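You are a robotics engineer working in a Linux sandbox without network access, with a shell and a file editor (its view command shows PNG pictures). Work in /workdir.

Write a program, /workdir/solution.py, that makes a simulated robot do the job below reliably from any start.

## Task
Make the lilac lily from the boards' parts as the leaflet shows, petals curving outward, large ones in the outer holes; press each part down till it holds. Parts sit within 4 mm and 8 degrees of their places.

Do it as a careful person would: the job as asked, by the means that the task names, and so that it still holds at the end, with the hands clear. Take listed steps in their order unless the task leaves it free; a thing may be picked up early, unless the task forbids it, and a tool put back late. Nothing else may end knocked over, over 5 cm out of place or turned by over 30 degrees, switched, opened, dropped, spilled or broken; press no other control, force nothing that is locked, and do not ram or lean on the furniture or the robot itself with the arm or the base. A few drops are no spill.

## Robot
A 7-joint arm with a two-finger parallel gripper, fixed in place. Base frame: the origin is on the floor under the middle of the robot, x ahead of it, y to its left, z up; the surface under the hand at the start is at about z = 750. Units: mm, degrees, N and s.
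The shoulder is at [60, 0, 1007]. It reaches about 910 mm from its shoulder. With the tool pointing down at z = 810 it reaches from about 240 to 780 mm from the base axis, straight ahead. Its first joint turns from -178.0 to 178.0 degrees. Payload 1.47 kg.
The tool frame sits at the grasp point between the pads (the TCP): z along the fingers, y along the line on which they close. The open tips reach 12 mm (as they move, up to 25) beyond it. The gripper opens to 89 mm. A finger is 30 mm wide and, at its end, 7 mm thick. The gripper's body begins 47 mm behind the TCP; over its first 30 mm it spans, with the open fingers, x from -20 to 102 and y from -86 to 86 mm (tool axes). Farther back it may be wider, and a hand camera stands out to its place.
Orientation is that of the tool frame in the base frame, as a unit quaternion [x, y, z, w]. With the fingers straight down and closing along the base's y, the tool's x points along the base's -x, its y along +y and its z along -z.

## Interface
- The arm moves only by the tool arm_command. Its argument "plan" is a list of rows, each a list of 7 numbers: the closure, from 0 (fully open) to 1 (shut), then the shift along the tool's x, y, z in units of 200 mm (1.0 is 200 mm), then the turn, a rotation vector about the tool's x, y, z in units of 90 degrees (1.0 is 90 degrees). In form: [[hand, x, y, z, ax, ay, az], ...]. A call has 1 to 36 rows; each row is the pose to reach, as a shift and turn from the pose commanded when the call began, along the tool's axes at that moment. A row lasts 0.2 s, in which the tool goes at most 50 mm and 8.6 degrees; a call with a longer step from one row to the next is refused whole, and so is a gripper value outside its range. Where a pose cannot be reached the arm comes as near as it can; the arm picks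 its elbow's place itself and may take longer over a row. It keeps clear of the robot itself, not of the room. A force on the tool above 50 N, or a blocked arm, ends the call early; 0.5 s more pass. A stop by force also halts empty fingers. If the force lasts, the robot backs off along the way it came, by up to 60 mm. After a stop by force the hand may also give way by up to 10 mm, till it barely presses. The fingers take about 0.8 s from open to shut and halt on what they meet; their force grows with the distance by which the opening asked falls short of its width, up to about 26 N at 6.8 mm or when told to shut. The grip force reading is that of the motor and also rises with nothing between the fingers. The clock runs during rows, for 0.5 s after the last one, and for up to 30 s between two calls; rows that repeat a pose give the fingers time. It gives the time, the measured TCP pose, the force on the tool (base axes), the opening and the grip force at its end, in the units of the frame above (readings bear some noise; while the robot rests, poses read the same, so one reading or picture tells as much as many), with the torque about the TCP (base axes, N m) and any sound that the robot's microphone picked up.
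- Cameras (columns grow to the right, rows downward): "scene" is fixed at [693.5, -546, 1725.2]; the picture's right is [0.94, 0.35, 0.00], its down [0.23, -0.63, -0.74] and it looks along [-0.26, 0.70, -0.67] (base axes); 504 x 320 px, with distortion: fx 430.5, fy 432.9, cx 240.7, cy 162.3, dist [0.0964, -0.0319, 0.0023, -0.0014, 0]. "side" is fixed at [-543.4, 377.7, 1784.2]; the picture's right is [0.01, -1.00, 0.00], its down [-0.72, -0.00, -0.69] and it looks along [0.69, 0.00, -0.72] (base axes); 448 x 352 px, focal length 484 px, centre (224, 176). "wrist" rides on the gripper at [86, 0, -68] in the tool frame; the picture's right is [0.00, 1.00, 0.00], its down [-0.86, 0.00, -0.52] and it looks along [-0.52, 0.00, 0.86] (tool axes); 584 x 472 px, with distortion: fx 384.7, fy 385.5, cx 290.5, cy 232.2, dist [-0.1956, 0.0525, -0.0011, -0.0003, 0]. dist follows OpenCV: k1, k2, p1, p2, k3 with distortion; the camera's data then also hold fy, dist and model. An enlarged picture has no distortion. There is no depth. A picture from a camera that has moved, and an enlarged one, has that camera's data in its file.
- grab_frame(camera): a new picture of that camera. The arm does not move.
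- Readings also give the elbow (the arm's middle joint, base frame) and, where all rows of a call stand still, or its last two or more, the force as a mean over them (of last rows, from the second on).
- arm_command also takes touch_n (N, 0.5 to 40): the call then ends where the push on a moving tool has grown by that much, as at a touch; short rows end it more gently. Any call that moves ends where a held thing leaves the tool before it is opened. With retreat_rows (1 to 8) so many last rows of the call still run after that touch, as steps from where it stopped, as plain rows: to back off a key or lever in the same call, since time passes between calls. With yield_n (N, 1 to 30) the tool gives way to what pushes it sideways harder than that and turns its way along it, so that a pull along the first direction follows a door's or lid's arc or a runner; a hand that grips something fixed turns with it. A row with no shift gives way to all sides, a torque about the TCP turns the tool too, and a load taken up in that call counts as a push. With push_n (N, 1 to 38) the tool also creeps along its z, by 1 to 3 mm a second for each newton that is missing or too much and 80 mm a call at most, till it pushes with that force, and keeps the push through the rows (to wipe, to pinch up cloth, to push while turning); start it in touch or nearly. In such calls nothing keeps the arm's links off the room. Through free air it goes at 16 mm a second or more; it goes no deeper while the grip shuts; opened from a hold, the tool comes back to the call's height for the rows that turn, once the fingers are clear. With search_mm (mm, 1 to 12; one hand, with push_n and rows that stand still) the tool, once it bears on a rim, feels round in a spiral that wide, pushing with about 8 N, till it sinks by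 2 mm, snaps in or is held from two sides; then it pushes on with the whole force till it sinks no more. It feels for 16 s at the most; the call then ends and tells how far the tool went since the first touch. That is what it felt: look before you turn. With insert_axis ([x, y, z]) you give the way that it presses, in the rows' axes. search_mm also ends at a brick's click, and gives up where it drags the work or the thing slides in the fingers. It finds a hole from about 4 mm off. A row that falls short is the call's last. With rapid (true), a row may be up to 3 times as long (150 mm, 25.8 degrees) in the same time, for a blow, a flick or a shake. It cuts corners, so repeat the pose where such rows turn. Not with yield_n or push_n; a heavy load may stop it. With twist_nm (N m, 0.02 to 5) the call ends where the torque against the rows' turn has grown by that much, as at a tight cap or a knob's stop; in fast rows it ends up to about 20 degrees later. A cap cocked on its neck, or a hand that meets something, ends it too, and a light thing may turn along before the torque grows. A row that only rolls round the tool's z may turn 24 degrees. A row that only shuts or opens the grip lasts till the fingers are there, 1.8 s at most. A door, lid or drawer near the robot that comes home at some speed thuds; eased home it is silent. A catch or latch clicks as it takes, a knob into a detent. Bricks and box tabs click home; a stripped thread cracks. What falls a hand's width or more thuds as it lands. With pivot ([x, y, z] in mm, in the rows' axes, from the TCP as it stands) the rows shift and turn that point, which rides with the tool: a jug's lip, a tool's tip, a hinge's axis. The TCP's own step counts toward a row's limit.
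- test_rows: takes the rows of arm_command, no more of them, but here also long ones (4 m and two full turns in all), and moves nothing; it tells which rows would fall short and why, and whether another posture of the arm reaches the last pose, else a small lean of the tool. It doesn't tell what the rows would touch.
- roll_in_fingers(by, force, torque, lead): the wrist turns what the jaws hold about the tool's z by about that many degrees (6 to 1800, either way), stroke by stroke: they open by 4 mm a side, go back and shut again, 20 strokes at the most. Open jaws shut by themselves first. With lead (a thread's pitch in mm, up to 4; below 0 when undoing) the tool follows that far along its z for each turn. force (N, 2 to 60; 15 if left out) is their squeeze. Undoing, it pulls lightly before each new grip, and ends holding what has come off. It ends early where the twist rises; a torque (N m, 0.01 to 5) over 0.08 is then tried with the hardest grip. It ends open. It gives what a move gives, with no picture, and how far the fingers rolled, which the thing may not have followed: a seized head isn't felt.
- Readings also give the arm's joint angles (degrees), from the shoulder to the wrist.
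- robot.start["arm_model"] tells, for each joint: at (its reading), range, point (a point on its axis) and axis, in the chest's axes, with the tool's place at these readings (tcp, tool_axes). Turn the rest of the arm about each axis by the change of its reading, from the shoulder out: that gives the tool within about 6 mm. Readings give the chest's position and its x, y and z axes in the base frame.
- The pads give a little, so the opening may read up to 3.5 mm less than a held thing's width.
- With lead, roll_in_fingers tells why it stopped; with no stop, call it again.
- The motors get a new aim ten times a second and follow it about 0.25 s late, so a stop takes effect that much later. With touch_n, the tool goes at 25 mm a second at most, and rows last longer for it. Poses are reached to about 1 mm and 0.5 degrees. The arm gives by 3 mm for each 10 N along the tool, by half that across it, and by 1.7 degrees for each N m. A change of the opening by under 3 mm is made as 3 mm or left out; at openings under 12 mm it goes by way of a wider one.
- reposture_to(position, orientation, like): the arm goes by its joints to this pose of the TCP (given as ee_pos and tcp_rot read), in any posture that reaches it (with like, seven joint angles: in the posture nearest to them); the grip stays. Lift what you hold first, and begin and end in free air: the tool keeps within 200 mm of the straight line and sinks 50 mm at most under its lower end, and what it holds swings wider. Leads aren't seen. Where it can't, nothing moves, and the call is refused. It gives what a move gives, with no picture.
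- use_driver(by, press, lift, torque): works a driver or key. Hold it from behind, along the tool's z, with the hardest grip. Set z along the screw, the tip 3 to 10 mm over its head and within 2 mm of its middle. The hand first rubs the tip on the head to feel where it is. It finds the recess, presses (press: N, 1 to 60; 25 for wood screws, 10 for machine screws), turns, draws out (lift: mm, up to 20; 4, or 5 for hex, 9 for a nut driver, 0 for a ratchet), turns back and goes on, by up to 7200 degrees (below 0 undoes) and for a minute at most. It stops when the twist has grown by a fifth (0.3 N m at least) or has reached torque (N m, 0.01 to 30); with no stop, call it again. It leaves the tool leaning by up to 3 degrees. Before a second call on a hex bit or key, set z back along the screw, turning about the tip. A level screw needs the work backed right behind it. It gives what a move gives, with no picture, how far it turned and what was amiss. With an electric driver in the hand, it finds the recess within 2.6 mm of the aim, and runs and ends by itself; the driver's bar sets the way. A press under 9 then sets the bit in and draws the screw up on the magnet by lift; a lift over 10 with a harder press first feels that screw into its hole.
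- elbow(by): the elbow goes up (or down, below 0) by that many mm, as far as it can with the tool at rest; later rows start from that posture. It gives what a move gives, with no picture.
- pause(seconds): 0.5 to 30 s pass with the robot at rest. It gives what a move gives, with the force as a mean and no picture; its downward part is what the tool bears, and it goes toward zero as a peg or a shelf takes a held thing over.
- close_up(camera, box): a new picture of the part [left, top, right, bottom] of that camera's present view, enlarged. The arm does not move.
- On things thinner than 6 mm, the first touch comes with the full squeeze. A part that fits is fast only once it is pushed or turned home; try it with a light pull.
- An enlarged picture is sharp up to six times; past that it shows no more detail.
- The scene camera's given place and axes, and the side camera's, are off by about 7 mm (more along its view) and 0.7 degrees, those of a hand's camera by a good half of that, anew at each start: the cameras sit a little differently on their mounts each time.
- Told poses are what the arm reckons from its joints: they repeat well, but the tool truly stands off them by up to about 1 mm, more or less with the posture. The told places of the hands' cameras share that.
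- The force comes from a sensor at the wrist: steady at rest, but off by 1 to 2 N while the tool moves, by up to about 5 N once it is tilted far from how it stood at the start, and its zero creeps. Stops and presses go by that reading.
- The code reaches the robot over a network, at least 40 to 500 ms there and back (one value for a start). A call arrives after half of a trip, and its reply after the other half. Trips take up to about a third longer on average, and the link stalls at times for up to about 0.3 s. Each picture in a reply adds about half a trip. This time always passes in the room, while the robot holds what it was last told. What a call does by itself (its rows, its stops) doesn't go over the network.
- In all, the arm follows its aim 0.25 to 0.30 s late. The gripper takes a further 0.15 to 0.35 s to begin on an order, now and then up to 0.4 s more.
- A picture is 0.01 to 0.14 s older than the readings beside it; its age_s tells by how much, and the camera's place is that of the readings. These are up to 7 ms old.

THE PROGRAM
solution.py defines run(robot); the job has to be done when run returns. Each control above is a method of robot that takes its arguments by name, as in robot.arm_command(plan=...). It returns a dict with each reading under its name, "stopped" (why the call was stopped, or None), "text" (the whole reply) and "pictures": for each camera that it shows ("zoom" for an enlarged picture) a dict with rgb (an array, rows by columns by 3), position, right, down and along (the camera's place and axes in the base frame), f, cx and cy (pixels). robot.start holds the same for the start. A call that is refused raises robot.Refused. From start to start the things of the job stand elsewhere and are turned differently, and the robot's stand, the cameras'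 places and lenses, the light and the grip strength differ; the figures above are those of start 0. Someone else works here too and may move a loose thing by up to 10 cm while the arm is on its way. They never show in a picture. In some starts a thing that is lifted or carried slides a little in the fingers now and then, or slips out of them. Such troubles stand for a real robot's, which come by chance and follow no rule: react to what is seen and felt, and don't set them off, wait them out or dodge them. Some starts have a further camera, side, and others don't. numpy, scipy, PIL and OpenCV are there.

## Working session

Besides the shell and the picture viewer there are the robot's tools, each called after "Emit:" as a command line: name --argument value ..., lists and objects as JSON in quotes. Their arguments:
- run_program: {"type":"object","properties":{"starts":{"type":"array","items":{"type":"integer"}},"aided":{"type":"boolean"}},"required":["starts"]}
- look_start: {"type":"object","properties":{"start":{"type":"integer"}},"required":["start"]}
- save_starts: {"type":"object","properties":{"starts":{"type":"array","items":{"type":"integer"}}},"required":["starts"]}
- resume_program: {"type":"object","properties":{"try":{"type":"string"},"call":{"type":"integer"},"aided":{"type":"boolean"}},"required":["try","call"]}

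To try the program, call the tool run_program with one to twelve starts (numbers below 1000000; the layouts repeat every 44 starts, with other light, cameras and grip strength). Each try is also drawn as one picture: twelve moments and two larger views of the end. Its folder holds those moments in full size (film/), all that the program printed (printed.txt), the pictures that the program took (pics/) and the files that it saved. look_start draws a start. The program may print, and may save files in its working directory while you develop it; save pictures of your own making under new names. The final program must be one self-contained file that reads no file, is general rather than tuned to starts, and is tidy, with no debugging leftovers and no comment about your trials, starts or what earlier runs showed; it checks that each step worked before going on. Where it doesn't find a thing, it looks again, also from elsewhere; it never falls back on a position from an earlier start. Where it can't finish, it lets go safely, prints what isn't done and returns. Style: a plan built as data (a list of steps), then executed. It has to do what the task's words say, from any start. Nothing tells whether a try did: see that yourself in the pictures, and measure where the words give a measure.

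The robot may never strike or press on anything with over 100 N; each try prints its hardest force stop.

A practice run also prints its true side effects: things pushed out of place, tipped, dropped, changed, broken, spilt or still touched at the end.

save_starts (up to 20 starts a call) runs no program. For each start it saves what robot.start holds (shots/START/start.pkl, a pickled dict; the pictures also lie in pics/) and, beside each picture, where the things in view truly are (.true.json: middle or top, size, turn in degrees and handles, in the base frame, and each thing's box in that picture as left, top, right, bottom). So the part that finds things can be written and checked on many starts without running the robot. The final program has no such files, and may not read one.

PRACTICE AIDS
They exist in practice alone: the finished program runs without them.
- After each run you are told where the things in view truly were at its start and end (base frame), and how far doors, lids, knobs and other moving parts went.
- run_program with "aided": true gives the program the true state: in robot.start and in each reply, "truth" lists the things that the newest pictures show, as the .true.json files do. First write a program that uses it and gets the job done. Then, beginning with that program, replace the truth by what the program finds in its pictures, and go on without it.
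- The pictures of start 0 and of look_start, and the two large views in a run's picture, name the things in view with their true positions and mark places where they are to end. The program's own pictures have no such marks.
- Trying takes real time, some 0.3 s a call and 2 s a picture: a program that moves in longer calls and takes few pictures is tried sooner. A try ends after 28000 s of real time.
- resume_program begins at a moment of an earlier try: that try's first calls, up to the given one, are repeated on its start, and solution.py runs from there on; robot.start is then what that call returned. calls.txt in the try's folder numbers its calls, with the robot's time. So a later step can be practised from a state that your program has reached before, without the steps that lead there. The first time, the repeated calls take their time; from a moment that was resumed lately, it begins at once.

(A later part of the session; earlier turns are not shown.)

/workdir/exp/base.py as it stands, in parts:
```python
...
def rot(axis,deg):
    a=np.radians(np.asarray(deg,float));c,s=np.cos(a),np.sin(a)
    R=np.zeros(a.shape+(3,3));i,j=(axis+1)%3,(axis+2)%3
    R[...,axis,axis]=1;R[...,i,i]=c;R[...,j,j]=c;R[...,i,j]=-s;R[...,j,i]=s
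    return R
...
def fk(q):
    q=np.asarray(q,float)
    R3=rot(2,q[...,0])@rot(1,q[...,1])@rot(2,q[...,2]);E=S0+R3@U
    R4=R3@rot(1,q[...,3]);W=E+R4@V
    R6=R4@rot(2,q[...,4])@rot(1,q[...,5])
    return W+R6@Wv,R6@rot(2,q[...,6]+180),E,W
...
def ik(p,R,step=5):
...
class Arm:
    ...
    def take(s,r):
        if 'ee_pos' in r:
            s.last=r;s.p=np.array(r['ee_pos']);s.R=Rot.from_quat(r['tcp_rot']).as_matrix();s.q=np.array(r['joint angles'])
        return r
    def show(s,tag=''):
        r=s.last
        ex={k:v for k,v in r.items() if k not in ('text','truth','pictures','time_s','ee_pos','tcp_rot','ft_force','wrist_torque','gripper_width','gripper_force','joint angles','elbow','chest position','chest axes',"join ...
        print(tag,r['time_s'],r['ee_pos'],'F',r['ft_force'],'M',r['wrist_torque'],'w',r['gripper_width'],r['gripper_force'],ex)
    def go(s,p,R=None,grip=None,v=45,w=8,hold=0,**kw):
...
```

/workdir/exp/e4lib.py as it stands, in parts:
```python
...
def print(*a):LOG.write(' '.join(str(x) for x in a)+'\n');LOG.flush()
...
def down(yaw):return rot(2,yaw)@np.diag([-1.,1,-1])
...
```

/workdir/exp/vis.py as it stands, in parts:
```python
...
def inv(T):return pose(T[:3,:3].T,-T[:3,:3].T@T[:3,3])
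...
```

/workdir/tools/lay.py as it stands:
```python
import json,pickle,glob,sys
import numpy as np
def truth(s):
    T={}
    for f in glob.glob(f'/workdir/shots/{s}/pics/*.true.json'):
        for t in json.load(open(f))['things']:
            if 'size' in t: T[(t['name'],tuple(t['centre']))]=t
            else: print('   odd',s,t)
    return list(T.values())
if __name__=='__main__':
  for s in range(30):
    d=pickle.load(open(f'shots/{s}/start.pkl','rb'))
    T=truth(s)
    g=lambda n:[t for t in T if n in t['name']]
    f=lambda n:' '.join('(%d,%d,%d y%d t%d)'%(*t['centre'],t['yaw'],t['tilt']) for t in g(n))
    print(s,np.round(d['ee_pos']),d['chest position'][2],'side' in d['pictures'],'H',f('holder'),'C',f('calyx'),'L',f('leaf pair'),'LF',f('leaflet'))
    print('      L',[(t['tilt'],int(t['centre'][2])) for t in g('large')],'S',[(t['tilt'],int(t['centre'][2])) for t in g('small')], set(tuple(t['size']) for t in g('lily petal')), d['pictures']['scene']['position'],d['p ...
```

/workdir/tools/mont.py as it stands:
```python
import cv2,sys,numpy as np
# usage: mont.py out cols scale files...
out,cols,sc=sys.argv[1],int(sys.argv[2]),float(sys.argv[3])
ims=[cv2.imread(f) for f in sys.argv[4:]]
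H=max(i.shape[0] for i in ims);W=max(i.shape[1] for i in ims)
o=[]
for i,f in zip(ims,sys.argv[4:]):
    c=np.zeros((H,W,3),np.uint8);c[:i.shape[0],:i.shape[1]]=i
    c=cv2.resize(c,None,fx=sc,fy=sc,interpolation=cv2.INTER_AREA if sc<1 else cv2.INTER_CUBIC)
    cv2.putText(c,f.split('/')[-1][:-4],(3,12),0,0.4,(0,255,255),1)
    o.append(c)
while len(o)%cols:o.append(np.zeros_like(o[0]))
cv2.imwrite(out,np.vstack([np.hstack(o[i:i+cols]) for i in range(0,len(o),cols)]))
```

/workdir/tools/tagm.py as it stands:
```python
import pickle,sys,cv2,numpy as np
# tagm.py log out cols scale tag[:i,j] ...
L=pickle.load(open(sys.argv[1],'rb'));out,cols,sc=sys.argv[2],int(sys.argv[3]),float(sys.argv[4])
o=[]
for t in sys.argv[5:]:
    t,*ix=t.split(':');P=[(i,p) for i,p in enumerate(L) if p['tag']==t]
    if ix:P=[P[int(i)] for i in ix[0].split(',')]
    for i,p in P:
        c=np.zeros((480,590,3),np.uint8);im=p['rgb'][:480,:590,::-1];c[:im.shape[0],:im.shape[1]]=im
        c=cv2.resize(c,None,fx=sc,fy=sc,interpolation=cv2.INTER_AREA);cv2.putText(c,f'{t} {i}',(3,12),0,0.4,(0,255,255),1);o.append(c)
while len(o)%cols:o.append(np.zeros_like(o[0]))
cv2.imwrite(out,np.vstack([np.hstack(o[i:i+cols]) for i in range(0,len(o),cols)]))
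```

View /workdir/view/m.png

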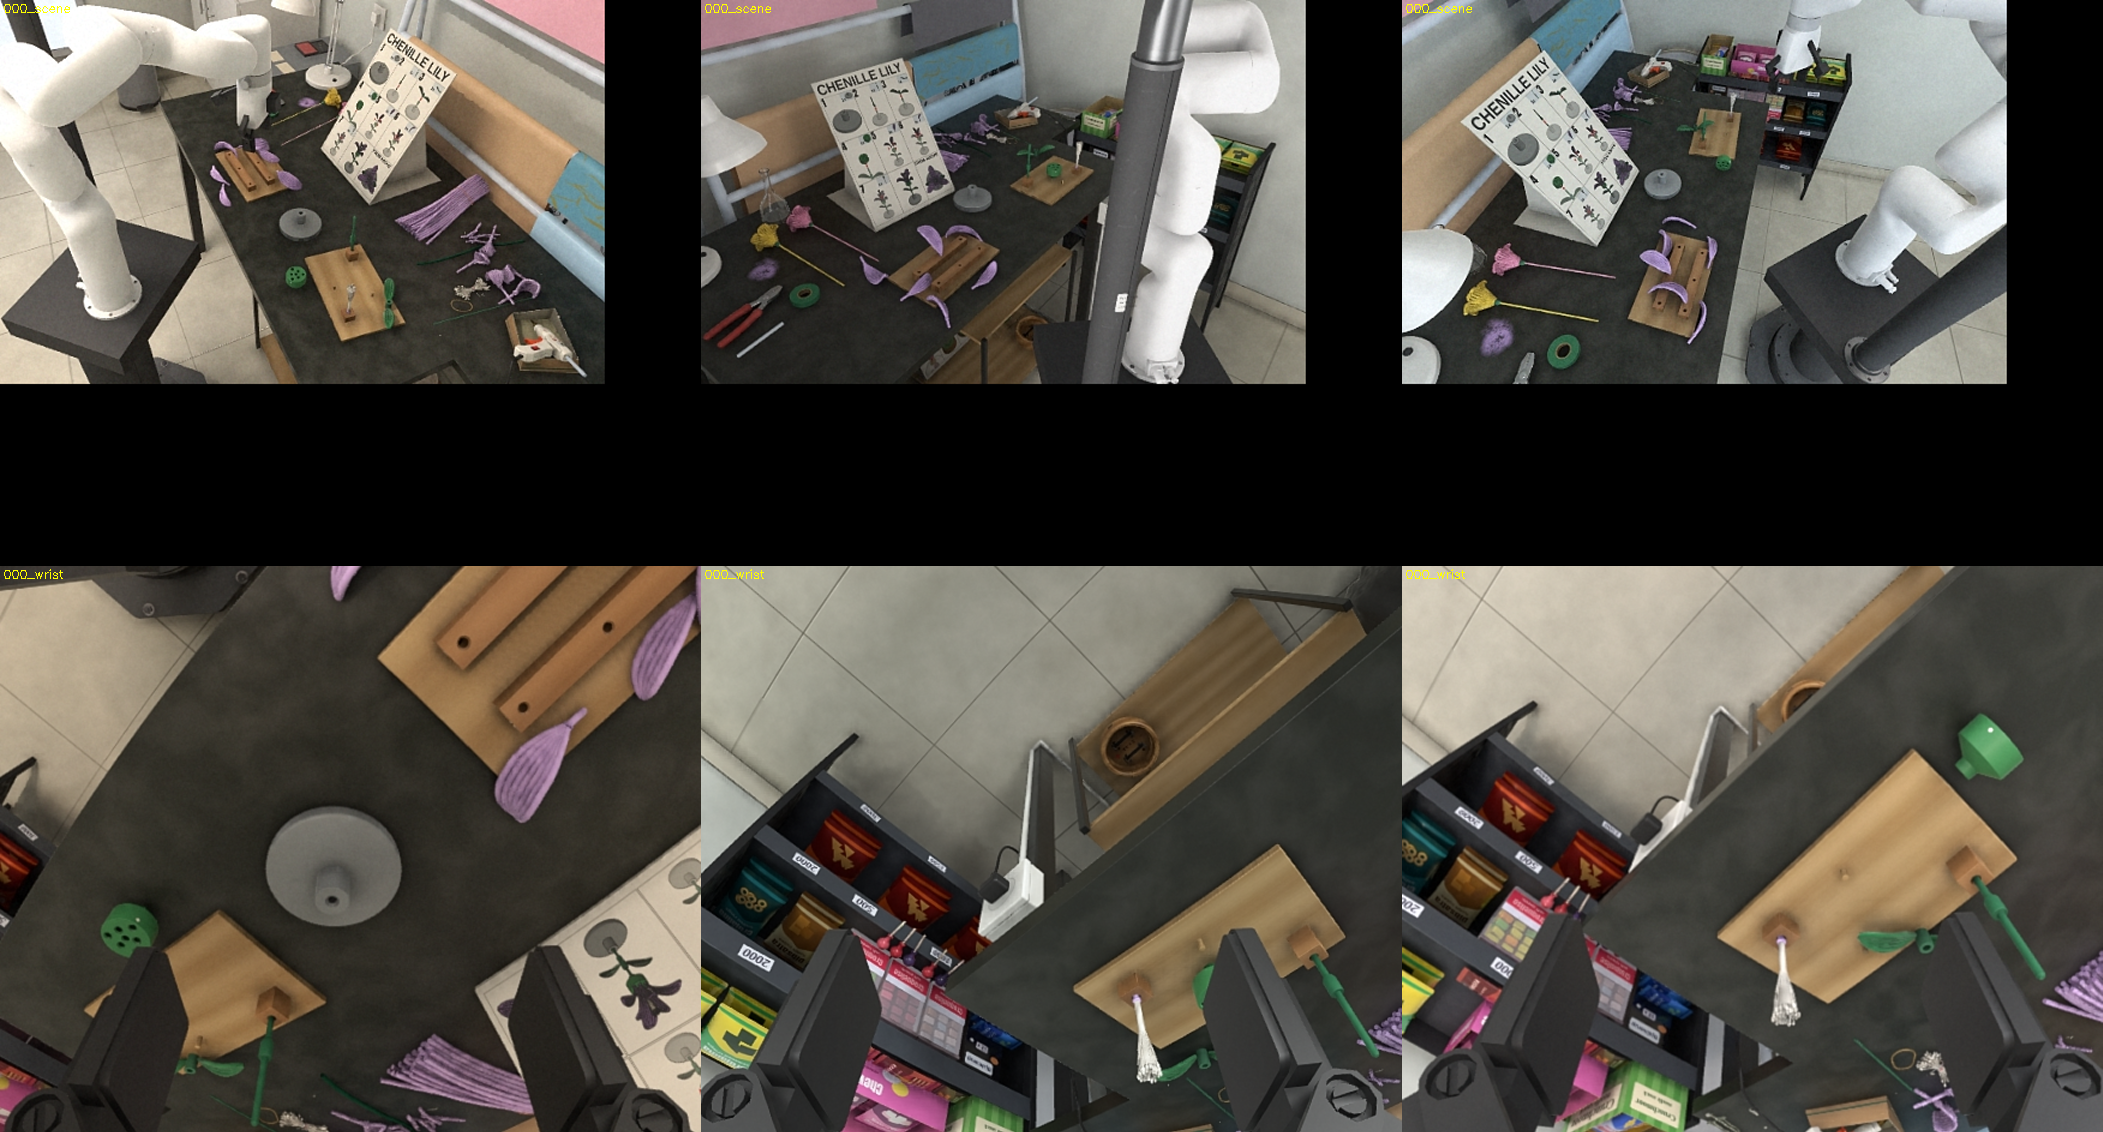

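```bash
cd /workdir && cat > tools/lay2.py <<'E'
import sys;sys.path.insert(0,'/workdir/tools')
from lay import *
for s in range(30):
    d=pickle.load(open(f'/workdir/shots/{s}/start.pkl','rb'));T=truth(s)
    f=lambda n:' '.join('(%d,%d y%d)'%(*t['centre'][:2],t['yaw']) for t in T if n in t['name'])
    print(s,'ee',np.round(d['ee_pos']).astype(int),'H',f('holder'),'PB',f('petal board'),'SB',f('stem board'),'LF',f('leaflet'),'cam',np.round(d['pictures']['scene']['position']).astype(int),np.round(d['pictures']['side']['position']).astype(int) if 'side' in d['pictures'] else '')
E
python tools/lay2.py
cat > exp/e6.py <<'E'
def run(robot):
    a=Arm(robot);rng=np.random.default_rng(int(a.p[0]));D=[]
    a.go([400,100,1080],down(0))
    for i in range(40):
        az=rng.uniform(-10,30);r=rng.uniform(380,500);p=np.array([r*np.cos(np.radians(az)),r*np.sin(np.radians(az)),rng.uniform(990,1060)])
        k=rng.uniform(0,360);R=rot(2,k)@rot(0,rng.choice([0,30,55]))@rot(2,-k)@down(az+180+rng.uniform(-150,150))
        q=ik(p,R);q=q[(abs(q[:,2])<60)&(abs(q[:,4])<120)&(q[:,5]>-30)&(abs(q[:,0]-az)<60)]
        if not len(q):continue
        q=q[abs(q[:,2]).argmin()];q0=a.q.copy()
        n=1
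        while True:
            ps,Rs,_,_=fk(q0+np.linspace(0,1,n+1)[:,None]*(q-q0))
            if np.linalg.norm(np.diff(ps,axis=0),axis=1).max()<43 and np.degrees((Rot.from_matrix(Rs[:-1]).inv()*Rot.from_matrix(Rs[1:])).magnitude().max())<7.3:break
            n+=1
        if ps[:,2].min()<960:continue
        for j in range(1,n+1,6):
            qa=a.q.copy();rows=[[0,*map(float,a.R.T@(x-a.p)/200),*map(float,Rot.from_matrix(a.R.T@y).as_rotvec(degrees=True)/90)] for x,y in zip(ps[j:j+6],Rs[j:j+6])]
            t0=a.last['time_s']
            try:a.take(robot.arm_command(plan=rows))
            except robot.Refused as e:print(e);break
            D.append((qa,ps[j:j+6],Rs[j:j+6],a.q.copy(),a.last['time_s']-t0,a.p,a.R))
            if a.last['stopped'] or 'short' in a.last['text'] or 'out of reach' in a.last['text']:a.show('!');break
        print('row',q,a.q)
        pickle.dump(D,open('D.pkl','wb'))
E
cat exp/base.py exp/vis.py exp/e4lib.py exp/e6.py > solution.py
```

```text
0 ee [ 272  366 1004] H (392,353 y10) PB (187,521 y-42) SB (572,201 y-52) LF (526,679 y-44) cam [ 694 -546 1725] [-543  378 1784]
1 ee [ 185  348 1107] H (588,317 y-131) PB (279,407 y-45) SB  LF  cam [ 736 -320 1504] [ 574 -813 2153]
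2 ee [ 470  254 1089] H (452,334 y82) PB (220,418 y-37) SB (546,114 y-48) LF (552,629 y-44) cam [-562  312 1719] [ 540 -398 1491]
3 ee [ 382  273 1109] H (436,462 y26) PB  SB (591,197 y-46) LF  cam [ 442 -310 1523] [-253  584 1554]
4 ee [ 481 -110 1000] H (631,309 y133) PB  SB (723,54 y-45) LF  cam [-608  405 1578] [  27  499 1696]
5 ee [ 453  282 1004] H (538,346 y-29) PB (247,431 y-51) SB (625,120 y-51) LF (605,599 y-48) cam [ 376 -546 1371] [-396  288 1371]
6 ee [ 147  451 1000] H (546,281 y89) PB (223,368 y-46) SB  LF  cam [ 713 -465 1501] [1134  213 1501]
7 ee [  31  359 1008] H (562,430 y154) PB (278,464 y-46) SB  LF  cam [-346  602 1915] [ 684 -378 1926]
8 ee [ 410   75 1040] H (434,435 y-47) PB  SB (590,177 y-33) LF  cam [-276  257 1556] [-726  649 2106]
9 ee [ 391   15 1104] H (466,-249 y-10) PB (398,6 y-85) SB  LF (701,-112 y-89) cam [ -18 -836 1511] [-324  625 1724]
   odd 10 {'name': 'lilac pipe cleaner', 'centre': [812.0, -114.0, 778.0], 'corners': [[957.0, -75.0, 779.0], [957.0, -75.0, 779.0], [664.0, -140.0, 772.0], [664.0, -140.0, 772.0]], 'top_z': 781.0, 'box': [277, 291, 328, 439]}
   odd 10 {'name': 'tan rubber band', 'centre': [651.0, -401.0, 751.0], 'corners': [[673.0, -403.0, 751.0], [639.0, -383.0, 751.0], [630.0, -397.0, 751.0], [660.0, -419.0, 751.0]], 'top_z': 751.0, 'box': [53, 254, 78, 284]}
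   odd 10 {'name': 'lilac pipe cleaner', 'centre': [812.0, -111.0, 768.0], 'corners': [[958.0, -74.0, 768.0], [958.0, -74.0, 768.0], [663.0, -132.0, 767.0], [663.0, -132.0, 767.0]], 'top_z': 770.0, 'box': [284, 288, 300, 371]}
   odd 10 {'name': 'lilac pipe cleaner', 'centre': [812.0, -114.0, 778.0], 'corners': [[957.0, -75.0, 779.0], [957.0, -75.0, 779.0], [664.0, -140.0, 772.0], [664.0, -140.0, 772.0]], 'top_z': 781.0, 'box': [97, 273, 120, 352]}
   odd 10 {'name': 'tan rubber band', 'centre': [651.0, -401.0, 751.0], 'corners': [[673.0, -403.0, 751.0], [639.0, -383.0, 751.0], [630.0, -397.0, 751.0], [660.0, -419.0, 751.0]], 'top_z': 751.0, 'box': [15, 239, 34, 254]}
   odd 10 {'name': 'lilac pipe cleaner', 'centre': [812.0, -111.0, 768.0], 'corners': [[958.0, -74.0, 768.0], [958.0, -74.0, 768.0], [663.0, -132.0, 767.0], [663.0, -132.0, 767.0]], 'top_z': 770.0, 'box': [108, 274, 124, 322]}
   odd 10 {'name': 'lilac pipe cleaner', 'centre': [812.0, -114.0, 778.0], 'corners': [[957.0, -75.0, 779.0], [957.0, -75.0, 779.0], [664.0, -140.0, 772.0], [664.0, -140.0, 772.0]], 'top_z': 781.0, 'box': [155, 74, 194, 86]}
   odd 10 {'name': 'tan rubber band', 'centre': [651.0, -401.0, 751.0], 'corners': [[673.0, -403.0, 751.0], [639.0, -383.0, 751.0], [630.0, -397.0, 751.0], [660.0, -419.0, 751.0]], 'top_z': 751.0}
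   odd 10 {'name': 'lilac pipe cleaner', 'centre': [812.0, -111.0, 768.0], 'corners': [[958.0, -74.0, 768.0], [958.0, -74.0, 768.0], [663.0, -132.0, 767.0], [663.0, -132.0, 767.0]], 'top_z': 770.0, 'box': [158, 78, 194, 89]}
10 ee [ 472 -130 1034] H (528,-27 y-157) PB  SB (439,-246 y-87) LF (773,98 y-88) cam [ 178  532 1655] [ 901  165 1655]
11 ee [ 363  146 1096] H (472,289 y-147) PB  SB (614,121 y-45) LF  cam [-278  328 1535] [ 570 -466 1418]
12 ee [ 242  262 1055] H (469,422 y-50) PB (278,544 y-47) SB  LF  cam [ 562 -458 1417] [-203  785 1417]
13 ee [ 487  -45 1006] H (533,323 y-33) PB  SB (656,52 y-40) LF  cam [-102  603 1540] [-599  455 2180]
14 ee [ 469  160 1020] H (484,394 y-148) PB  SB (637,221 y-31) LF  cam [-266  320 1537] [ 697  694 1634]
15 ee [ 173  466 1009] H (550,267 y57) PB (244,371 y-45) SB  LF  cam [ 728 -494 1419] [-1277   698  2210]
16 ee [ 224  408 1092] H (508,300 y45) PB (338,441 y-38) SB  LF  cam [ 460 -740 1595] [-196  560 1403]
17 ee [ 397  357 1053] H (451,-34 y-10) PB (385,190 y-90) SB  LF  cam [ 139 -820 1376] [-358 -912 2154]
18 ee [ 262  407 1062] H (612,268 y-9) PB (312,374 y-52) SB  LF  cam [ 532 -363 1648] [ 577 -825 2237]
   odd 19 {'name': 'lilac pipe cleaner', 'centre': [762.0, -264.0, 778.0], 'corners': [[907.0, -225.0, 779.0], [907.0, -225.0, 779.0], [614.0, -290.0, 772.0], [614.0, -290.0, 772.0]], 'top_z': 781.0, 'box': [286, 295, 338, 449]}
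   odd 19 {'name': 'lilac pipe cleaner', 'centre': [762.0, -261.0, 768.0], 'corners': [[908.0, -224.0, 768.0], [908.0, -224.0, 768.0], [613.0, -282.0, 767.0], [613.0, -282.0, 767.0]], 'top_z': 770.0, 'box': [293, 290, 308, 372]}
   odd 19 {'name': 'lilac pipe cleaner', 'centre': [766.0, -259.0, 774.0], 'corners': [[911.0, -220.0, 773.0], [911.0, -220.0, 773.0], [618.0, -283.0, 773.0], [618.0, -283.0, 773.0]], 'top_z': 775.0, 'box': [293, 298, 341, 447]}
   odd 19 {'name': 'lilac pipe cleaner', 'centre': [762.0, -264.0, 778.0], 'corners': [[907.0, -225.0, 779.0], [907.0, -225.0, 779.0], [614.0, -290.0, 772.0], [614.0, -290.0, 772.0]], 'top_z': 781.0}
   odd 19 {'name': 'lilac pipe cleaner', 'centre': [762.0, -261.0, 768.0], 'corners': [[908.0, -224.0, 768.0], [908.0, -224.0, 768.0], [613.0, -282.0, 767.0], [613.0, -282.0, 767.0]], 'top_z': 770.0}
   odd 19 {'name': 'lilac pipe cleaner', 'centre': [766.0, -259.0, 774.0], 'corners': [[911.0, -220.0, 773.0], [911.0, -220.0, 773.0], [618.0, -283.0, 773.0], [618.0, -283.0, 773.0]], 'top_z': 775.0}
   odd 19 {'name': 'lilac pipe cleaner', 'centre': [762.0, -264.0, 778.0], 'corners': [[907.0, -225.0, 779.0], [907.0, -225.0, 779.0], [614.0, -290.0, 772.0], [614.0, -290.0, 772.0]], 'top_z': 781.0, 'box': [351, 143, 389, 192]}
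   odd 19 {'name': 'lilac pipe cleaner', 'centre': [762.0, -261.0, 768.0], 'corners': [[908.0, -224.0, 768.0], [908.0, -224.0, 768.0], [613.0, -282.0, 767.0], [613.0, -282.0, 767.0]], 'top_z': 770.0}
   odd 19 {'name': 'lilac pipe cleaner', 'centre': [766.0, -259.0, 774.0], 'corners': [[911.0, -220.0, 773.0], [911.0, -220.0, 773.0], [618.0, -283.0, 773.0], [618.0, -283.0, 773.0]], 'top_z': 775.0, 'box': [350, 144, 386, 191]}
19 ee [ 449 -289 1004] H (392,-174 y23) PB  SB (403,-420 y-99) LF (631,-64 y-91) cam [-251 -740 1380] [-132  740 1779]
20 ee [ 188  411 1107] H (489,285 y-153) PB (252,383 y-48) SB  LF  cam [ 412 -443 1494] [-822  633 1973]
21 ee [ 472  249 1003] H (473,393 y45) PB  SB (595,133 y-58) LF (560,633 y-49) cam [-396  353 1578] [-818  864 2084]
22 ee [ 128  516 1061] H (548,371 y-127) PB (314,442 y-45) SB  LF  cam [ 566 -770 1604] [1026 -207 1413]
23 ee [ 402  -74 1083] H (429,-143 y35) PB (365,118 y-86) SB (399,-369 y-83) LF (705,-2 y-88) cam [-109 -829 1450] [ 898  432 1450]
24 ee [ 410  263 1030] H (511,370 y-87) PB (206,458 y-44) SB (597,152 y-45) LF (569,638 y-44) cam [ 626 -462 1388] [-294  645 1387]
25 ee [ 395  269 1072] H (474,-27 y117) PB (396,246 y-85) SB  LF (725,112 y-91) cam [ -33 -452 1591] [-346 -855 2140]
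26 ee [ 370  120 1110] H (442,229 y-54) PB (244,371 y-45) SB (573,54 y-55) LF  cam [-319  499 1391] [ 402 -605 1392]
   odd 27 {'name': 'tan rubber band', 'centre': [651.0, -451.0, 751.0], 'corners': [[673.0, -453.0, 751.0], [639.0, -433.0, 751.0], [630.0, -447.0, 751.0], [660.0, -469.0, 751.0]], 'top_z': 751.0, 'box': [87, 264, 112, 293]}
   odd 27 {'name': 'lilac pipe cleaner', 'centre': [812.0, -164.0, 778.0], 'corners': [[957.0, -125.0, 779.0], [957.0, -125.0, 779.0], [664.0, -190.0, 772.0], [664.0, -190.0, 772.0]], 'top_z': 781.0, 'box': [304, 298, 347, 438]}
   odd 27 {'name': 'tan rubber band', 'centre': [651.0, -451.0, 751.0], 'corners': [[673.0, -453.0, 751.0], [639.0, -433.0, 751.0], [630.0, -447.0, 751.0], [660.0, -469.0, 751.0]], 'top_z': 751.0}
   odd 27 {'name': 'lilac pipe cleaner', 'centre': [812.0, -164.0, 778.0], 'corners': [[957.0, -125.0, 779.0], [957.0, -125.0, 779.0], [664.0, -190.0, 772.0], [664.0, -190.0, 772.0]], 'top_z': 781.0, 'box': [157, 128, 186, 139]}
   odd 27 {'name': 'tan rubber band', 'centre': [651.0, -451.0, 751.0], 'corners': [[673.0, -453.0, 751.0], [639.0, -433.0, 751.0], [630.0, -447.0, 751.0], [660.0, -469.0, 751.0]], 'top_z': 751.0, 'box': [417, 206, 434, 215]}
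   odd 27 {'name': 'lilac pipe cleaner', 'centre': [812.0, -164.0, 778.0], 'corners': [[957.0, -125.0, 779.0], [957.0, -125.0, 779.0], [664.0, -190.0, 772.0], [664.0, -190.0, 772.0]], 'top_z': 781.0, 'box': [346, 108, 380, 157]}
27 ee [ 456 -205 1044] H (508,-63 y-171) PB  SB (389,-297 y-95) LF (753,61 y-90) cam [-162 -559 1518] [ -96  942 2165]
28 ee [ 391  -24 1093] H (452,337 y-40) PB  SB (602,73 y-28) LF  cam [-270  409 1578] [-921  554 1955]
29 ee [ 343  310 1107] H (428,377 y-39) PB (160,425 y-50) SB (481,126 y-41) LF (529,587 y-46) cam [-180  485 1668] [ 499 -338 1574]
```

Emit:
run_program --starts '[0,4]'

```text
start 0: the program ran to its end; ended at 217 s after 129 calls; force stops 0; side effects: none; picture: runs/013_start0/film.png
truly, at the start (base frame, mm): iron stem holder middle [392.0, 353.0, 775.0], turned 10.0 degrees; green leaf pair middle [661.0, 179.0, 770.0], turned -79.0 degrees; large lily petal middle [148.0, 611.0, 763.0], turned -64.0 degrees; large lily petal middle [79.0, 557.0, 759.0], turned 66.0 degrees; large lily petal middle [300.0, 513.0, 758.0], turned -118.0 degrees; small lily petal middle [158.0, 395.0, 753.0], turned -142.0 degrees; small lily petal middle [200.0, 594.0, 761.0], turned -110.0 degrees; small lily petal middle [109.0, 461.0, 755.0], turned 50.0 degrees; taped lily stem middle [545.0, 290.0, 828.0], turned -52.0 degrees; green lily calyx middle [444.0, 171.0, 769.0], turned 51.0 degrees; white lily stamen bunch middle [584.0, 122.0, 811.0], turned -52.0 degrees; petal board middle [187.0, 521.0, 763.0], turned -42.0 degrees; stem board middle [572.0, 201.0, 768.0], turned -52.0 degrees; lily leaflet middle [526.0, 679.0, 926.0], turned -44.0 degrees
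truly, at the end (base frame, mm): iron stem holder middle [392.0, 353.0, 775.0], turned 10.0 degrees; green leaf pair middle [661.0, 179.0, 770.0], turned -79.0 degrees; large lily petal middle [148.0, 611.0, 763.0], turned -64.0 degrees; large lily petal middle [79.0, 557.0, 759.0], turned 66.0 degrees; large lily petal middle [300.0, 513.0, 758.0], turned -118.0 degrees; small lily petal middle [158.0, 395.0, 753.0], turned -142.0 degrees; small lily petal middle [200.0, 594.0, 761.0], turned -110.0 degrees; small lily petal middle [109.0, 461.0, 755.0], turned 50.0 degrees; taped lily stem middle [545.0, 290.0, 828.0], turned -52.0 degrees; green lily calyx middle [444.0, 171.0, 769.0], turned 51.0 degrees; white lily stamen bunch middle [584.0, 122.0, 811.0], turned -52.0 degrees; stem board middle [572.0, 201.0, 768.0], turned -52.0 degrees

start 4: the program ran to its end; ended at 267 s after 144 calls; force stops 0; side effects: none; picture: runs/013_start4/film.png
truly, at the start (base frame, mm): iron stem holder middle [631.0, 309.0, 775.0], turned 133.0 degrees; green leaf pair middle [882.0, 77.0, 762.0], turned 106.0 degrees; large lily petal middle [344.0, 566.0, 777.0], turned -51.0 degrees; large lily petal middle [395.0, 431.0, 796.0], turned -43.0 degrees; large lily petal middle [452.0, 346.0, 760.0], turned 1.0 degrees; small lily petal middle [205.0, 418.0, 757.0], turned -54.0 degrees; small lily petal middle [300.0, 310.0, 768.0], turned 50.0 degrees; small lily petal middle [287.0, 467.0, 758.0], turned -129.0 degrees; taped lily stem middle [686.0, 139.0, 828.0], turned -45.0 degrees; green lily calyx middle [725.0, 52.0, 777.0], turned 92.0 degrees; white lily stamen bunch middle [744.0, -24.0, 811.0], turned -45.0 degrees; stem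 board middle [723.0, 54.0, 768.0], turned -45.0 degrees
truly, at the end (base frame, mm): iron stem holder middle [631.0, 309.0, 775.0], turned 133.0 degrees; green leaf pair middle [882.0, 77.0, 762.0], turned 106.0 degrees; large lily petal middle [344.0, 566.0, 777.0], turned -51.0 degrees; large lily petal middle [395.0, 431.0, 796.0], turned -43.0 degrees; large lily petal middle [452.0, 346.0, 760.0], turned 1.0 degrees; small lily petal middle [205.0, 418.0, 757.0], turned -54.0 degrees; small lily petal middle [300.0, 310.0, 768.0], turned 50.0 degrees; small lily petal middle [287.0, 467.0, 758.0], turned -129.0 degrees; taped lily stem middle [686.0, 139.0, 828.0], turned -45.0 degrees; green lily calyx middle [725.0, 52.0, 777.0], turned 92.0 degrees; white lily stamen bunch middle [744.0, -24.0, 811.0], turned -45.0 degrees; petal board middle [362.0, 396.0, 763.0], turned -43.0 degrees
```

```bash
cd /workdir && head -40 runs/013_start0/log.txt | cut -c1-200; cat > /tmp/id.py <<'E'
exec(open('/workdir/exp/base.py').read())
D=pickle.load(open('/workdir/runs/013_start0/D.pkl','rb'))+pickle.load(open('/workdir/runs/013_start4/D.pkl','rb'))
def jac(q):
    p,R,_,_=fk(q);P,Rs,_,_=fk(q+1e-3*np.eye(7))
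    return np.c_[(P-p)/1000,Rot.from_matrix(Rs@R.T).as_rotvec()].T/np.radians(1e-3)
def track(q,ps,Rs,w=np.ones(7),sub=4):
    q=q.copy()
    for p,R in zip(ps,Rs):
        for i in range(sub,0,-1):
            p0,R0,_,_=fk(q);e=np.r_[(p-p0)/1000,Rot.from_matrix(R@R0.T).as_rotvec()]/i
            q+=np.degrees(w*(np.linalg.pinv(jac(q)*w)@e))
    return q
for d in D[:40]:
    q=track(d[0],d[1],d[2]);n=np.linalg.svd(jac(q))[2][-1];n*=np.sign(n[2])
    print(d[0].round(),(d[3]-d[0]).round(),'null err %.1f'%((d[3]-q)@n),'t %.1f'%d[4],len(d[1]),'Ez %.0f %.0f'%(fk(q)[2][2],fk(d[3])[2][2]))
E
python /tmp/id.py
```

```text
row [ 15.23  14.25   3.72  87.94   8.97 106.2   -5.  ] [ 32.2  14.5 -16.1  88.   12.3 106.6  -8.5]
row [  5.22 -23.68  -2.02 135.26  -0.87  68.4  -50.  ] [ 28.6 -25.9 -22.2 135.2 -10.1  69.1 -41.6]
row [-21.16 -17.6   -0.02 140.46  51.32  84.61 -50.  ] [ 29.4 -26.4 -44.8 142.4  38.4  71.4 -38.8]
row [ -5.88 -63.32   1.78 174.18  43.41  20.03  10.  ] [ -5.1 -63.3   0.8 174.3  41.4  19.7  11.6]
row [ 29.9  -24.43  -0.39 134.5   -0.17  69.93 115.  ] [-18.8 -33.3  39.7 133.5  21.2  74.4  95.1]
row [-23.25  -8.19  12.41 119.03   1.88  68.98 140.  ] [-47.2  -9.9  34.7 118.9   5.9  69.5 136.9]
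row [  -7.65  -41.5    -3.18  150.16   27.21   56.86 -115.  ] [   4.8  -42.5  -13.2  150.5   17.8   54.1 -107.5]
row [ 26.64 -27.32  -2.   133.7   -0.96  73.61 -60.  ] [  6.5 -28.5  14.6 133.7   7.1  73.9 -67.6]
row [ -1.93 -21.09  -3.14 124.09  -1.16  76.98  55.  ] [-30.  -22.6  20.1 123.8   7.6  77.8  46.5]
row [ -0.91 -18.78   1.83 129.93   0.63  68.84  25.  ] [-21.3 -20.   19.8 129.8   7.2  69.3  19.3]
row [ 15.82  34.47  -6.51  69.55  16.8  129.83 -90.  ] [ -9.9  37.9  32.9  70.4   5.  126.8 -75.1]
row [-31.83 -12.91  11.27 128.05  31.98  76.72 -70.  ] [-35.5 -13.   14.7 127.8  32.5  77.3 -70.7]
row [  9.76  -4.11   3.99 116.83  23.74  86.89 -65.  ] [-17.7  -4.4  30.6 116.4  25.1  87.7 -66.2]
row [ 15.68 -13.71   0.93 126.66   0.24  67.05 120.  ] [-39.4 -22.1  49.4 125.8  17.6  70.  105.1]
row [-19.92  -6.72  55.69 123.86 -34.    99.04 -25.  ] [-16.3  -6.1  52.3 123.7 -34.4  99.4 -24.6]
row [-35.87  14.77   7.43 100.9   33.23 107.4    5.  ] [-50.6  15.8  24.2 101.3  30.6 105.5   7.6]
row [  26.23   29.61    2.91   69.62   -0.56  135.8  -135.  ] [ -10.4   46.8   66.6   67.7  -16.7  140.5 -104.4]
row [ -17.14  -28.71    5.03  129.1     2.45   79.53 -100.  ] [ -59.7  -37.8   35.8  128.2   21.2   84.1 -119.1]
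row [ 15.15  17.54   9.22  97.8  -18.53 117.85 105.  ] [-100.2  -87.4   72.8   96.4   26.9  123.9   35.2]
row [ 38.97 -38.37  -0.7  166.33  51.66  -4.68  45.  ] [ -52.6 -101.7   56.4  163.4  111.7   87.7   31.6]
row [ 19.03 -19.79  -7.19 127.02 -26.68  90.93  95.  ] [-91.5 -83.9  56.6 125.8  36.1  98.8  26.5]
row [ 26.91 -13.97  -3.95 119.35  -0.99  74.59 -20.  ] [-72.9 -58.6  60.4 115.   48.7  99.1 -63.2]
row [ 47.27 -19.54   4.69 132.18 -26.97  79.55 -10.  ] [-17.4 -41.6  56.8 133.5   3.9  72.6 -39.2]
row [ 24.46  -6.06 -10.08 120.54  30.41  71.77 120.  ] [-69.  -25.7  71.  118.2  51.3  87.8 104.4]
row [  9.21 -23.96   3.31 127.95   1.38  75.98 -45.  ] [-27.9 -29.7  32.6 127.5  15.9  78.5 -58.8]
row [  2.7  -25.26  -1.89 129.83  -0.83  75.42 -25.  ] [-38.5 -30.2  31.  129.2  15.4  78.  -40.3]
row [ 17.85 -38.51   2.03 142.12 -29.24  69.13 155.  ] [-36.6 -55.6  40.5 143.4  12.   62.8 118.8]
row [  7.6  -19.34   0.28 132.42  29.39  78.08 105.  ] [-21.1 -21.3  24.9 131.4  36.6  83.4  97.9]
row [  4.2  -33.69  -2.72 144.52   5.43  39.67 -15.  ] [ -6.6 -33.8   6.9 144.1  14.3  40.8 -21.6]
row [ 75.03  -3.94 -36.09 109.4  -12.59 102.07  50.  ] [  0.6  -4.1  35.8 109.7  -9.7 101.1  46. ]
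row [ 38.32 -23.85  -4.17 131.86  -1.77  71.94 -95.  ] [  18.4  -24.5   12.7  131.8    5.5   72.  -101.6]
row [ 18.89 -52.18   0.28 165.79 -45.41  17.38 -45.  ] [  6.3 -54.7  17.2 168.4 -10.1  12.3 -69.7]
row [  25.86  -20.07   -0.25  121.85   -0.09   78.22 -115.  ] [  25.3  -19.7    0.3  121.5   -0.2   78.6 -115. ]
row [ 16.89  22.9    5.55  84.75 -25.8  122.64  30.  ] [ 23.   22.9  -2.2  84.9 -24.2 121.7  27.7]
row [ 17.99 -32.56  15.26 153.89 -63.13  37.01 170.  ] [ 29.9 -31.3   4.9 153.3 -68.3  42.1 172.8]
row [  1.55 -26.97  -0.35 138.66  -0.17  68.3   80.  ] [ 36.8 -31.6 -30.  138.1 -16.1  70.7  94.7]
row [ 11.95   2.44  -2.23 106.27   7.68 100.34 -70.  ] [ 70.7   5.1 -63.3 106.3  10.6 100.8 -73.3]
row [ 11.6  -26.77  -4.07 131.02  -1.89  75.7  -35.  ] [ 53.3 -34.9 -35.9 130.4 -20.2  79.6 -16.9]
row [  3.04 -21.77   3.11 134.59  30.51  78.28 -10.  ] [ 54.4 -30.2 -40.2 136.   11.3  70.3   8. ]
[  45.  -27.  -22.  122.  -10.   83. -154.] [-6. 11.  6. -9.  5.  6. 39.] null err 0.6 t 1.9 6 Ez 1302 1303
[  39.  -16.  -17.  113.   -5.   89. -115.] [-4. 11.  3. -9.  5.  6. 39.] null err 1.0 t 1.8 6 Ez 1304 1303
[ 35.  -5. -14. 104.  -0.  96. -76.] [-2. 10. -0. -8.  6.  6. 38.] null err 1.2 t 1.8 6 Ez 1294 1294
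[ 33.   5. -14.  95.   6. 101. -38.] [-1.  9. -2. -7.  7.  6. 30.] null err 0.9 t 1.6 5 Ez 1277 1278
[ 32.  14. -16.  88.  12. 107.  -8.] [ -2. -34.  -6.  40. -17. -32. -30.] null err -4.0 t 1.8 6 Ez 1300 1299
[ 30. -20. -22. 128.  -5.  74. -38.] [-1. -6.  0.  7. -5. -5. -3.] null err 0.2 t 0.8 1 Ez 1292 1292
[ 29. -26. -22. 135. -10.  69. -42.] [ -1.   0. -12.   4.  28.   5.   4.] null err 0.8 t 1.8 6 Ez 1290 1290
[ 27. -26. -34. 139.  17.  74. -37.] [  2.  -1. -11.   3.  21.  -3.  -2.] null err -1.7 t 1.6 4 Ez 1287 1286
[ 29. -26. -45. 142.  38.  71. -39.] [-16. -19.  22.  16.   1. -27.  25.] null err 0.4 t 2.0 6 Ez 1247 1247
[ 13. -46. -23. 159.  39.  45. -13.] [-18. -18.  24.  16.   2. -25.  25.] null err -0.2 t 1.8 6 Ez 1185 1186
[ -5. -63.   1. 174.  41.  20.  12.] [ -3.  18.  16. -22.  -4.  32.  39.] null err -0.1 t 1.8 6 Ez 1248 1248
[ -8. -46.  17. 153.  38.  52.  50.] [-11.  12.  23. -19. -16.  23.  45.] null err -0.8 t 1.8 6 Ez 1274 1274
[-19. -33.  40. 134.  21.  74.  95.] [-18.  12.  -4.  -9.  -6.  -2.  22.] null err -1.1 t 1.8 6 Ez 1295 1296
[-37. -21.  36. 125.  16.  72. 117.] [-10.  11.  -1.  -6. -10.  -3.  20.] null err -1.1 t 1.4 4 Ez 1303 1303
[-47. -10.  35. 119.   6.  70. 137.] [  4.  -6.  -4.   5.   4.  -2. -45.] null err 3.0 t 1.8 6 Ez 1302 1301
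[-43. -16.  31. 124.  10.  68.  92.] [  9.  -6.  -9.   6.   4.  -2. -44.] null err -1.3 t 1.8 6 Ez 1298 1298
[-34. -21.  22. 130.  14.  65.  47.] [ 10.  -5.  -9.   5.   2.  -2. -42.] null err -0.9 t 1.9 6 Ez 1292 1293
[-24. -26.  13. 135.  16.  63.   5.] [ 10.  -6.  -9.   6.   3.  -3. -44.] null err 1.5 t 1.8 6 Ez 1283 1283
[-15. -32.   4. 141.  19.  60. -39.] [ 12.  -6. -10.   6.  -0.  -3. -40.] null err -1.0 t 1.8 6 Ez 1270 1269
[ -3. -38.  -6. 147.  18.  56. -80.] [  7.  -4.  -7.   3.  -1.  -2. -28.] null err 1.5 t 1.4 4 Ez 1256 1258
[   5.  -42.  -13.  150.   18.   54. -108.] [  2.  14.  28. -17. -11.  20.  40.] null err -0.9 t 1.6 5 Ez 1289 1289
[  6. -28.  15. 134.   7.  74. -68.] [-11.   1.   1.  -3.   1.   1.  34.] null err -1.0 t 1.8 6 Ez 1291 1291
[ -4. -27.  16. 131.   8.  75. -34.] [-12.   2.   3.  -3.   1.   1.  33.] null err 1.5 t 1.8 6 Ez 1293 1293
[-16. -26.  18. 128.   9.  76.  -0.] [-10.   2.   1.  -3.  -0.   1.  35.] null err -1.2 t 1.9 6 Ez 1295 1296
[-27. -23.  20. 125.   8.  77.  35.] [-3.  1.  0. -1. -0.  1. 12.] null err -0.2 t 1.0 2 Ez 1296 1296
[-30. -23.  20. 124.   8.  78.  46.] [  9.   3.  -0.   6.  -0.  -8. -27.] null err -0.9 t 1.7 5 Ez 1299 1299
[-21. -20.  20. 130.   7.  69.  19.] [  6.  16.  -2. -18.   3.  18. -33.] null err -1.1 t 1.8 6 Ez 1303 1303
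[-16.  -4.  17. 112.  10.  88. -14.] [  2.  17.   3. -18.   1.  17. -30.] null err -0.6 t 1.8 6 Ez 1281 1281
[-13.  13.  20.  94.  11. 105. -44.] [  1.  19.  10. -18.  -4.  17. -24.] null err 3.9 t 1.9 6 Ez 1233 1232
[-12.  32.  30.  76.   7. 121. -68.] [ 2.  6.  3. -6. -2.  5. -7.] null err -0.0 t 1.0 2 Ez 1211 1211
[-10.  38.  33.  70.   5. 127. -75.] [-14. -23.  -6.  27.  12. -23.   3.] null err -0.2 t 1.9 6 Ez 1278 1278
[-24.  15.  27.  97.  16. 104. -72.] [-11. -24. -10.  27.  14. -23.   1.] null err -0.8 t 2.0 6 Ez 1304 1304
[-34.  -9.  17. 124.  31.  81. -71.] [-1. -4. -2.  4.  2. -4.  0.] null err -0.3 t 0.8 1 Ez 1304 1304
[-36. -13.  15. 128.  32.  77. -71.] [ 18.   9.  16. -11.  -7.  10.   4.] null err -2.8 t 1.8 6 Ez 1303 1303
[-18.  -4.  31. 116.  25.  88. -66.] [-1. -3.  1.  2. -5. -4. 42.] null err -1.3 t 1.8 6 Ez 1303 1303
[-19.  -7.  32. 119.  20.  83. -24.] [-7. -4.  6.  2. -3. -4. 41.] null err 5.1 t 1.8 6 Ez 1303 1303
[-26. -11.  38. 121.  17.  79.  17.] [-4. -4.  3.  2. -2. -4. 39.] null err -1.6 t 1.8 6 Ez 1300 1301
[-29. -14.  41. 123.  16.  75.  56.] [-8. -6.  7.  2.  1. -4. 37.] null err 2.4 t 1.8 6 Ez 1295 1294
[-37. -20.  48. 126.  17.  71.  93.] [-2. -2.  2.  0.  1. -1. 12.] null err -0.5 t 1.0 2 Ez 1291 1291
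[-39. -22.  49. 126.  18.  70. 105.] [  5.   4.   1.  -0. -13.   7. -31.] null err 1.2 t 1.8 6 Ez 1296 1296
```

```bash
cd /workdir
cat exp/e4.py exp/e5.py; cut -c1-150 runs/009_start24/calls.txt | sed -n '30,80p'; python - <<'E'
import pickle
for r in ('004','008','009','010'):
    L=pickle.load(open(f'/workdir/runs/{r}_start24/log.pkl','rb'));print(r,[(i,p['tag']) for i,p in enumerate(L)])
E
```

```text
def run(robot):
    a=Arm(robot);a.grip=W(30);R=down(30)
    a.cams={c:a.frame(c) for c in ('wrist','scene')};top=910
    pick(a,[649.1,220.5,750+10+24],down(-34),26,45,(13,));lower(a,[*H,top+34],R,65);a.hand(W(24));rel(a,[0,0,18],3);a.hand(W(8.5));a.show('narrow')
    rel(a,[0,0,-20],6,touch_n=4);a.show('on sleeve');press(a,(6,9,12,16,20,25));leave(a,30)
    Rc=down(-151+180)@rot(1,-20)
    pick(a,np.array([758.1,113.2,778])-Rc[:,2]*8,Rc,70,45);lower(a,np.r_[H,top+28]-Rc[:,2]*8,Rc,12);press(a,(17,20,23,26,30));leave(a,70)
    G=pose(down(90),[0,26,57+22]);T=pose(rot(2,-44)@rot(0,-3.2),[215.3,467.86,759.5])@G
    pick(a,T[:3,3],T[:3,:3],55,40,(35,31,0))
    c=thing(robot.grab_frame(camera='scene'),'calyx');T=pose(rot(2,c['yaw']+120),np.r_[H,c['centre'][2]+19])@pose(p=[0,16.5,0])@G
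    lower(a,T[:3,3],T[:3,:3],16);press(a,(5,8,11,14,18));leave(a,55)
OBJ={'l4': [[-0.1885, -0.4501, -0.8729, 473.1488], [0.3642, -0.8574, 0.3635, 496.9312], [-0.912, -0.2494, 0.3256, 752.2833], [0.0, 0.0, 0.0, 1.0]], 's5': [[-0.4587, 0.4392, -0.7724, 113.3086], [0.2994, -0.7421, -0.5997, 538.8233], [-0.8366, -0.5064, 0.2089, 752.6688], [0.0, 0.0, 0.0, 1.0]], 's7': [[0.1224, 0.142, 0.9823, 148.0006], [0.9227, -0.3809, -0.06, 343.326], [0.3656, 0.9137, -0.1776, 762.4746], [0.0, 0.0, 0.0, 1.0]]}
def run(robot):
    a=Arm(robot);a.grip=W(55)
    a.cams={c:a.frame(c) for c in ('wrist','scene','side')}
    T=np.array(OBJ['l4']);X=apply(T,np.array([0,24,59.]));n=T[:3,:3]@[0,-.63,.78];t=T[:3,:3]@[0,.78,.63]
    x=-unit([t[0],t[1],0]);z=np.array([0,0,-1.]);R=np.c_[x,np.cross(z,x),z]
    p=np.r_[X[:2],750+24+2];a.hand(W(34))
    a.jump(np.array([380,380,1000.]),R);a.go(p+[0,0,40],R);a.go(p,R,v=10,hold=1)
    for g in (20,15,11,7,0):
        a.hand(W(g));a.show('grip %s'%g);a.frame('wrist','grip')
    rel(a,[0,0,60],6);a.show('lift');a.keep(robot.close_up(camera='wrist',box=[0,0,584,472]),'held');a.zoom('scene',a.p-[0,0,20],65,'held');a.zoom('side',a.p-[0,0,20],65,'held')
    print([t for t in a.last['truth'] if 'large' in t['name']]);a.save()
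30 45.2 s arm_command
31 46.5 s arm_command
32 47.7 s arm_command
33 49.7 s arm_command
34 52.0 s arm_command
35 52.4 s grab_frame
36 53.1 s grab_frame
37 54.9 s arm_command
38 56.6 s arm_command
39 58.5 s reposture_to
40 60.8 s arm_command
41 62.8 s arm_command
42 64.3 s arm_command
43 64.8 s grab_frame
44 67.2 s arm_command
45 67.6 s grab_frame
46 70.3 s arm_command
47 72.7 s reposture_to
48 74.4 s arm_command
49 76.2 s arm_command
50 76.7 s grab_frame
51 83.4 s arm_command
52 85.0 s arm_command
53 86.5 s arm_command
54 88.1 s arm_command
55 89.9 s arm_command
56 92.1 s arm_command
57 94.3 s arm_command
58 96.5 s arm_command
59 98.7 s arm_command
60 101.0 s arm_command
61 103.2 s arm_command
62 103.7 s grab_frame
63 104.3 s close_up
64 105.7 s arm_command
65 108.9 s arm_command
66 111.0 s arm_command
67 111.5 s close_up
68 113.3 s arm_command
69 115.1 s arm_command
70 122.1 s reposture_to
71 124.4 s arm_command
72 126.2 s arm_command
73 128.3 s arm_command
74 128.7 s grab_frame
75 131.1 s arm_command
76 131.6 s grab_frame
77 134.1 s arm_command
78 137.4 s reposture_to
79 139.1 s arm_command
80 140.9 s arm_command
004 [(0, 'grip'), (1, 'grip'), (2, 'grip'), (3, 'grip'), (4, 'grip'), (5, 'grip'), (6, 'grip'), (7, 'grip'), (8, 'fing'), (9, 'fing'), (10, 'fing'), (11, 'leaflet'), (12, 'leaflet'), (13, 'leaflet'), (14, 'leaflet'), (15, 'leaflet'), (16, 'leaflet'), (17, 'leaflet'), (18, 'leaflet'), (19, 'leaflet'), (20, 'leaflet')]
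008 [(0, 'held'), (1, 'hover'), (2, 'shover'), (3, 'in'), (4, 'sleft'), (5, 'held'), (6, 'hover'), (7, 'shover'), (8, 'in'), (9, 'sleft'), (10, 'held'), (11, 'hover'), (12, 'shover'), (13, 'in'), (14, 'sleft')]
009 [(0, ''), (1, ''), (2, 'grip'), (3, 'held'), (4, 'hover'), (5, 'in'), (6, 'sin'), (7, 'sleft'), (8, 'grip'), (9, 'held'), (10, 'hover'), (11, 'in'), (12, 'sin'), (13, 'sleft'), (14, 'grip'), (15, 'grip'), (16, 'grip'), (17, 'held'), (18, 'hover'), (19, 'in'), (20, 'sin'), (21, 'sleft')]
010 [(0, ''), (1, ''), (2, ''), (3, 'grip'), (4, 'grip'), (5, 'grip'), (6, 'grip'), (7, 'grip'), (8, 'held'), (9, 'held'), (10, 'held')]
```

```bash
cd /workdir && python tools/tagm.py runs/004_start24/log.pkl view/a.png 3 .8 leaflet:0,3,4 && python tools/tagm.py runs/009_start24/log.pkl view/b.png 3 .8 sin:0 sleft:0,2 && python tools/mont.py view/m.png 1 1 view/a.png view/b.png; head -22 runs/009_start24/log.txt | cut -c1-180
```

```text
jump 58.5 real 2.2 dp [ 0.1 -0.1 -0.4] dq [-0.31 -0.34  0.39  0.83 -0.28 -0.46  0.3 ] None
grip 13 [649.8, 220.4, 784.5] F [0.0, 0.3, 0.1] w 13.2 1.0 []
lift [649.4, 220.6, 829.7] F [0.0, 0.2, -0.1] w 13.2 1.2 []
jump 72.7 real 5.0 dp [ 0.3  0.  -0.1] dq [ 0.89 -1.44 -3.54 -0.35  2.72 -0.83 -1.  ] None
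touch depth 68.1 [510.6, 369.8, 875.9] F [0.0, 0.3, 0.8] w 13.2 1.0 ['stopped in row 26: the force on the tool changed by as much as was ask']
narrow [510.5, 369.2, 894.1] F [0.0, 0.0, 0.1] w 8.8 0.0 []
on sleeve [510.7, 370.3, 889.3] F [0.4, 0.1, 1.8] w 8.8 0.1 ['stopped in row 4: the force on the tool changed by as much as was aske']
press 6 2.2s [510.4, 369.7, 884.9] F [0.2, 0.0, 3.6] w 8.8 0.1 []
press 9 2.2s [510.9, 369.9, 882.5] F [-0.7, -1.2, 7.7] w 8.8 0.1 []
press 12 2.2s [510.7, 370.4, 881.6] F [-1.9, -2.6, 11.3] w 8.8 0.0 []
press 16 2.2s [510.7, 370.4, 880.4] F [-2.7, -3.7, 15.8] w 8.8 0.0 []
press 20 2.3s [510.6, 370.2, 880.0] F [-3.7, -4.9, 19.5] w 8.8 0.0 []
press 25 2.2s [510.8, 370.2, 879.7] F [-4.0, -5.6, 24.0] w 9.2 1.6 []
eased [510.7, 370.1, 880.5] F [-2.2, -3.3, 14.8] w 8.8 0.1 []
[('iron stem holder', [511.0, 370.0, 775.0], -87.0, 0), ('green leaf pair', [511.0, 371.0, 857.0], 32.0, 0), ('taped lily stem', [511.0, 370.0, 840.0], -44.0, 0)]
jump 122.1 real 9.2 dp [-0.21  0.03  0.3 ] dq [-1.12 -0.29  2.11  0.1  -1.29 -0.27  0.5 ] None
grip 0 [755.5, 111.5, 785.9] F [0.1, 0.1, 0.0] w 46.0 27.7 []
lift [755.7, 111.7, 831.2] F [-0.1, 0.4, 0.1] w 46.0 27.4 []
jump 137.4 real 5.8 dp [-0.11 -0.77  0.7 ] dq [ 1.24 -1.92  1.3   0.61 -2.13 -2.03  0.8 ] None
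touch depth 12.3 [508.4, 369.5, 933.2] F [-0.3, 0.3, 0.9] w 46.0 27.5 ['stopped in row 9: the force on the tool changed by as much as was aske']
press 17 2.2s [508.9, 369.2, 932.8] F [-2.5, 0.1, 16.4] w 46.0 27.6 []
press 20 2.2s [508.8, 369.0, 932.1] F [-3.9, -0.2, 20.4] w 46.0 28.3 ['heard: snap']
```

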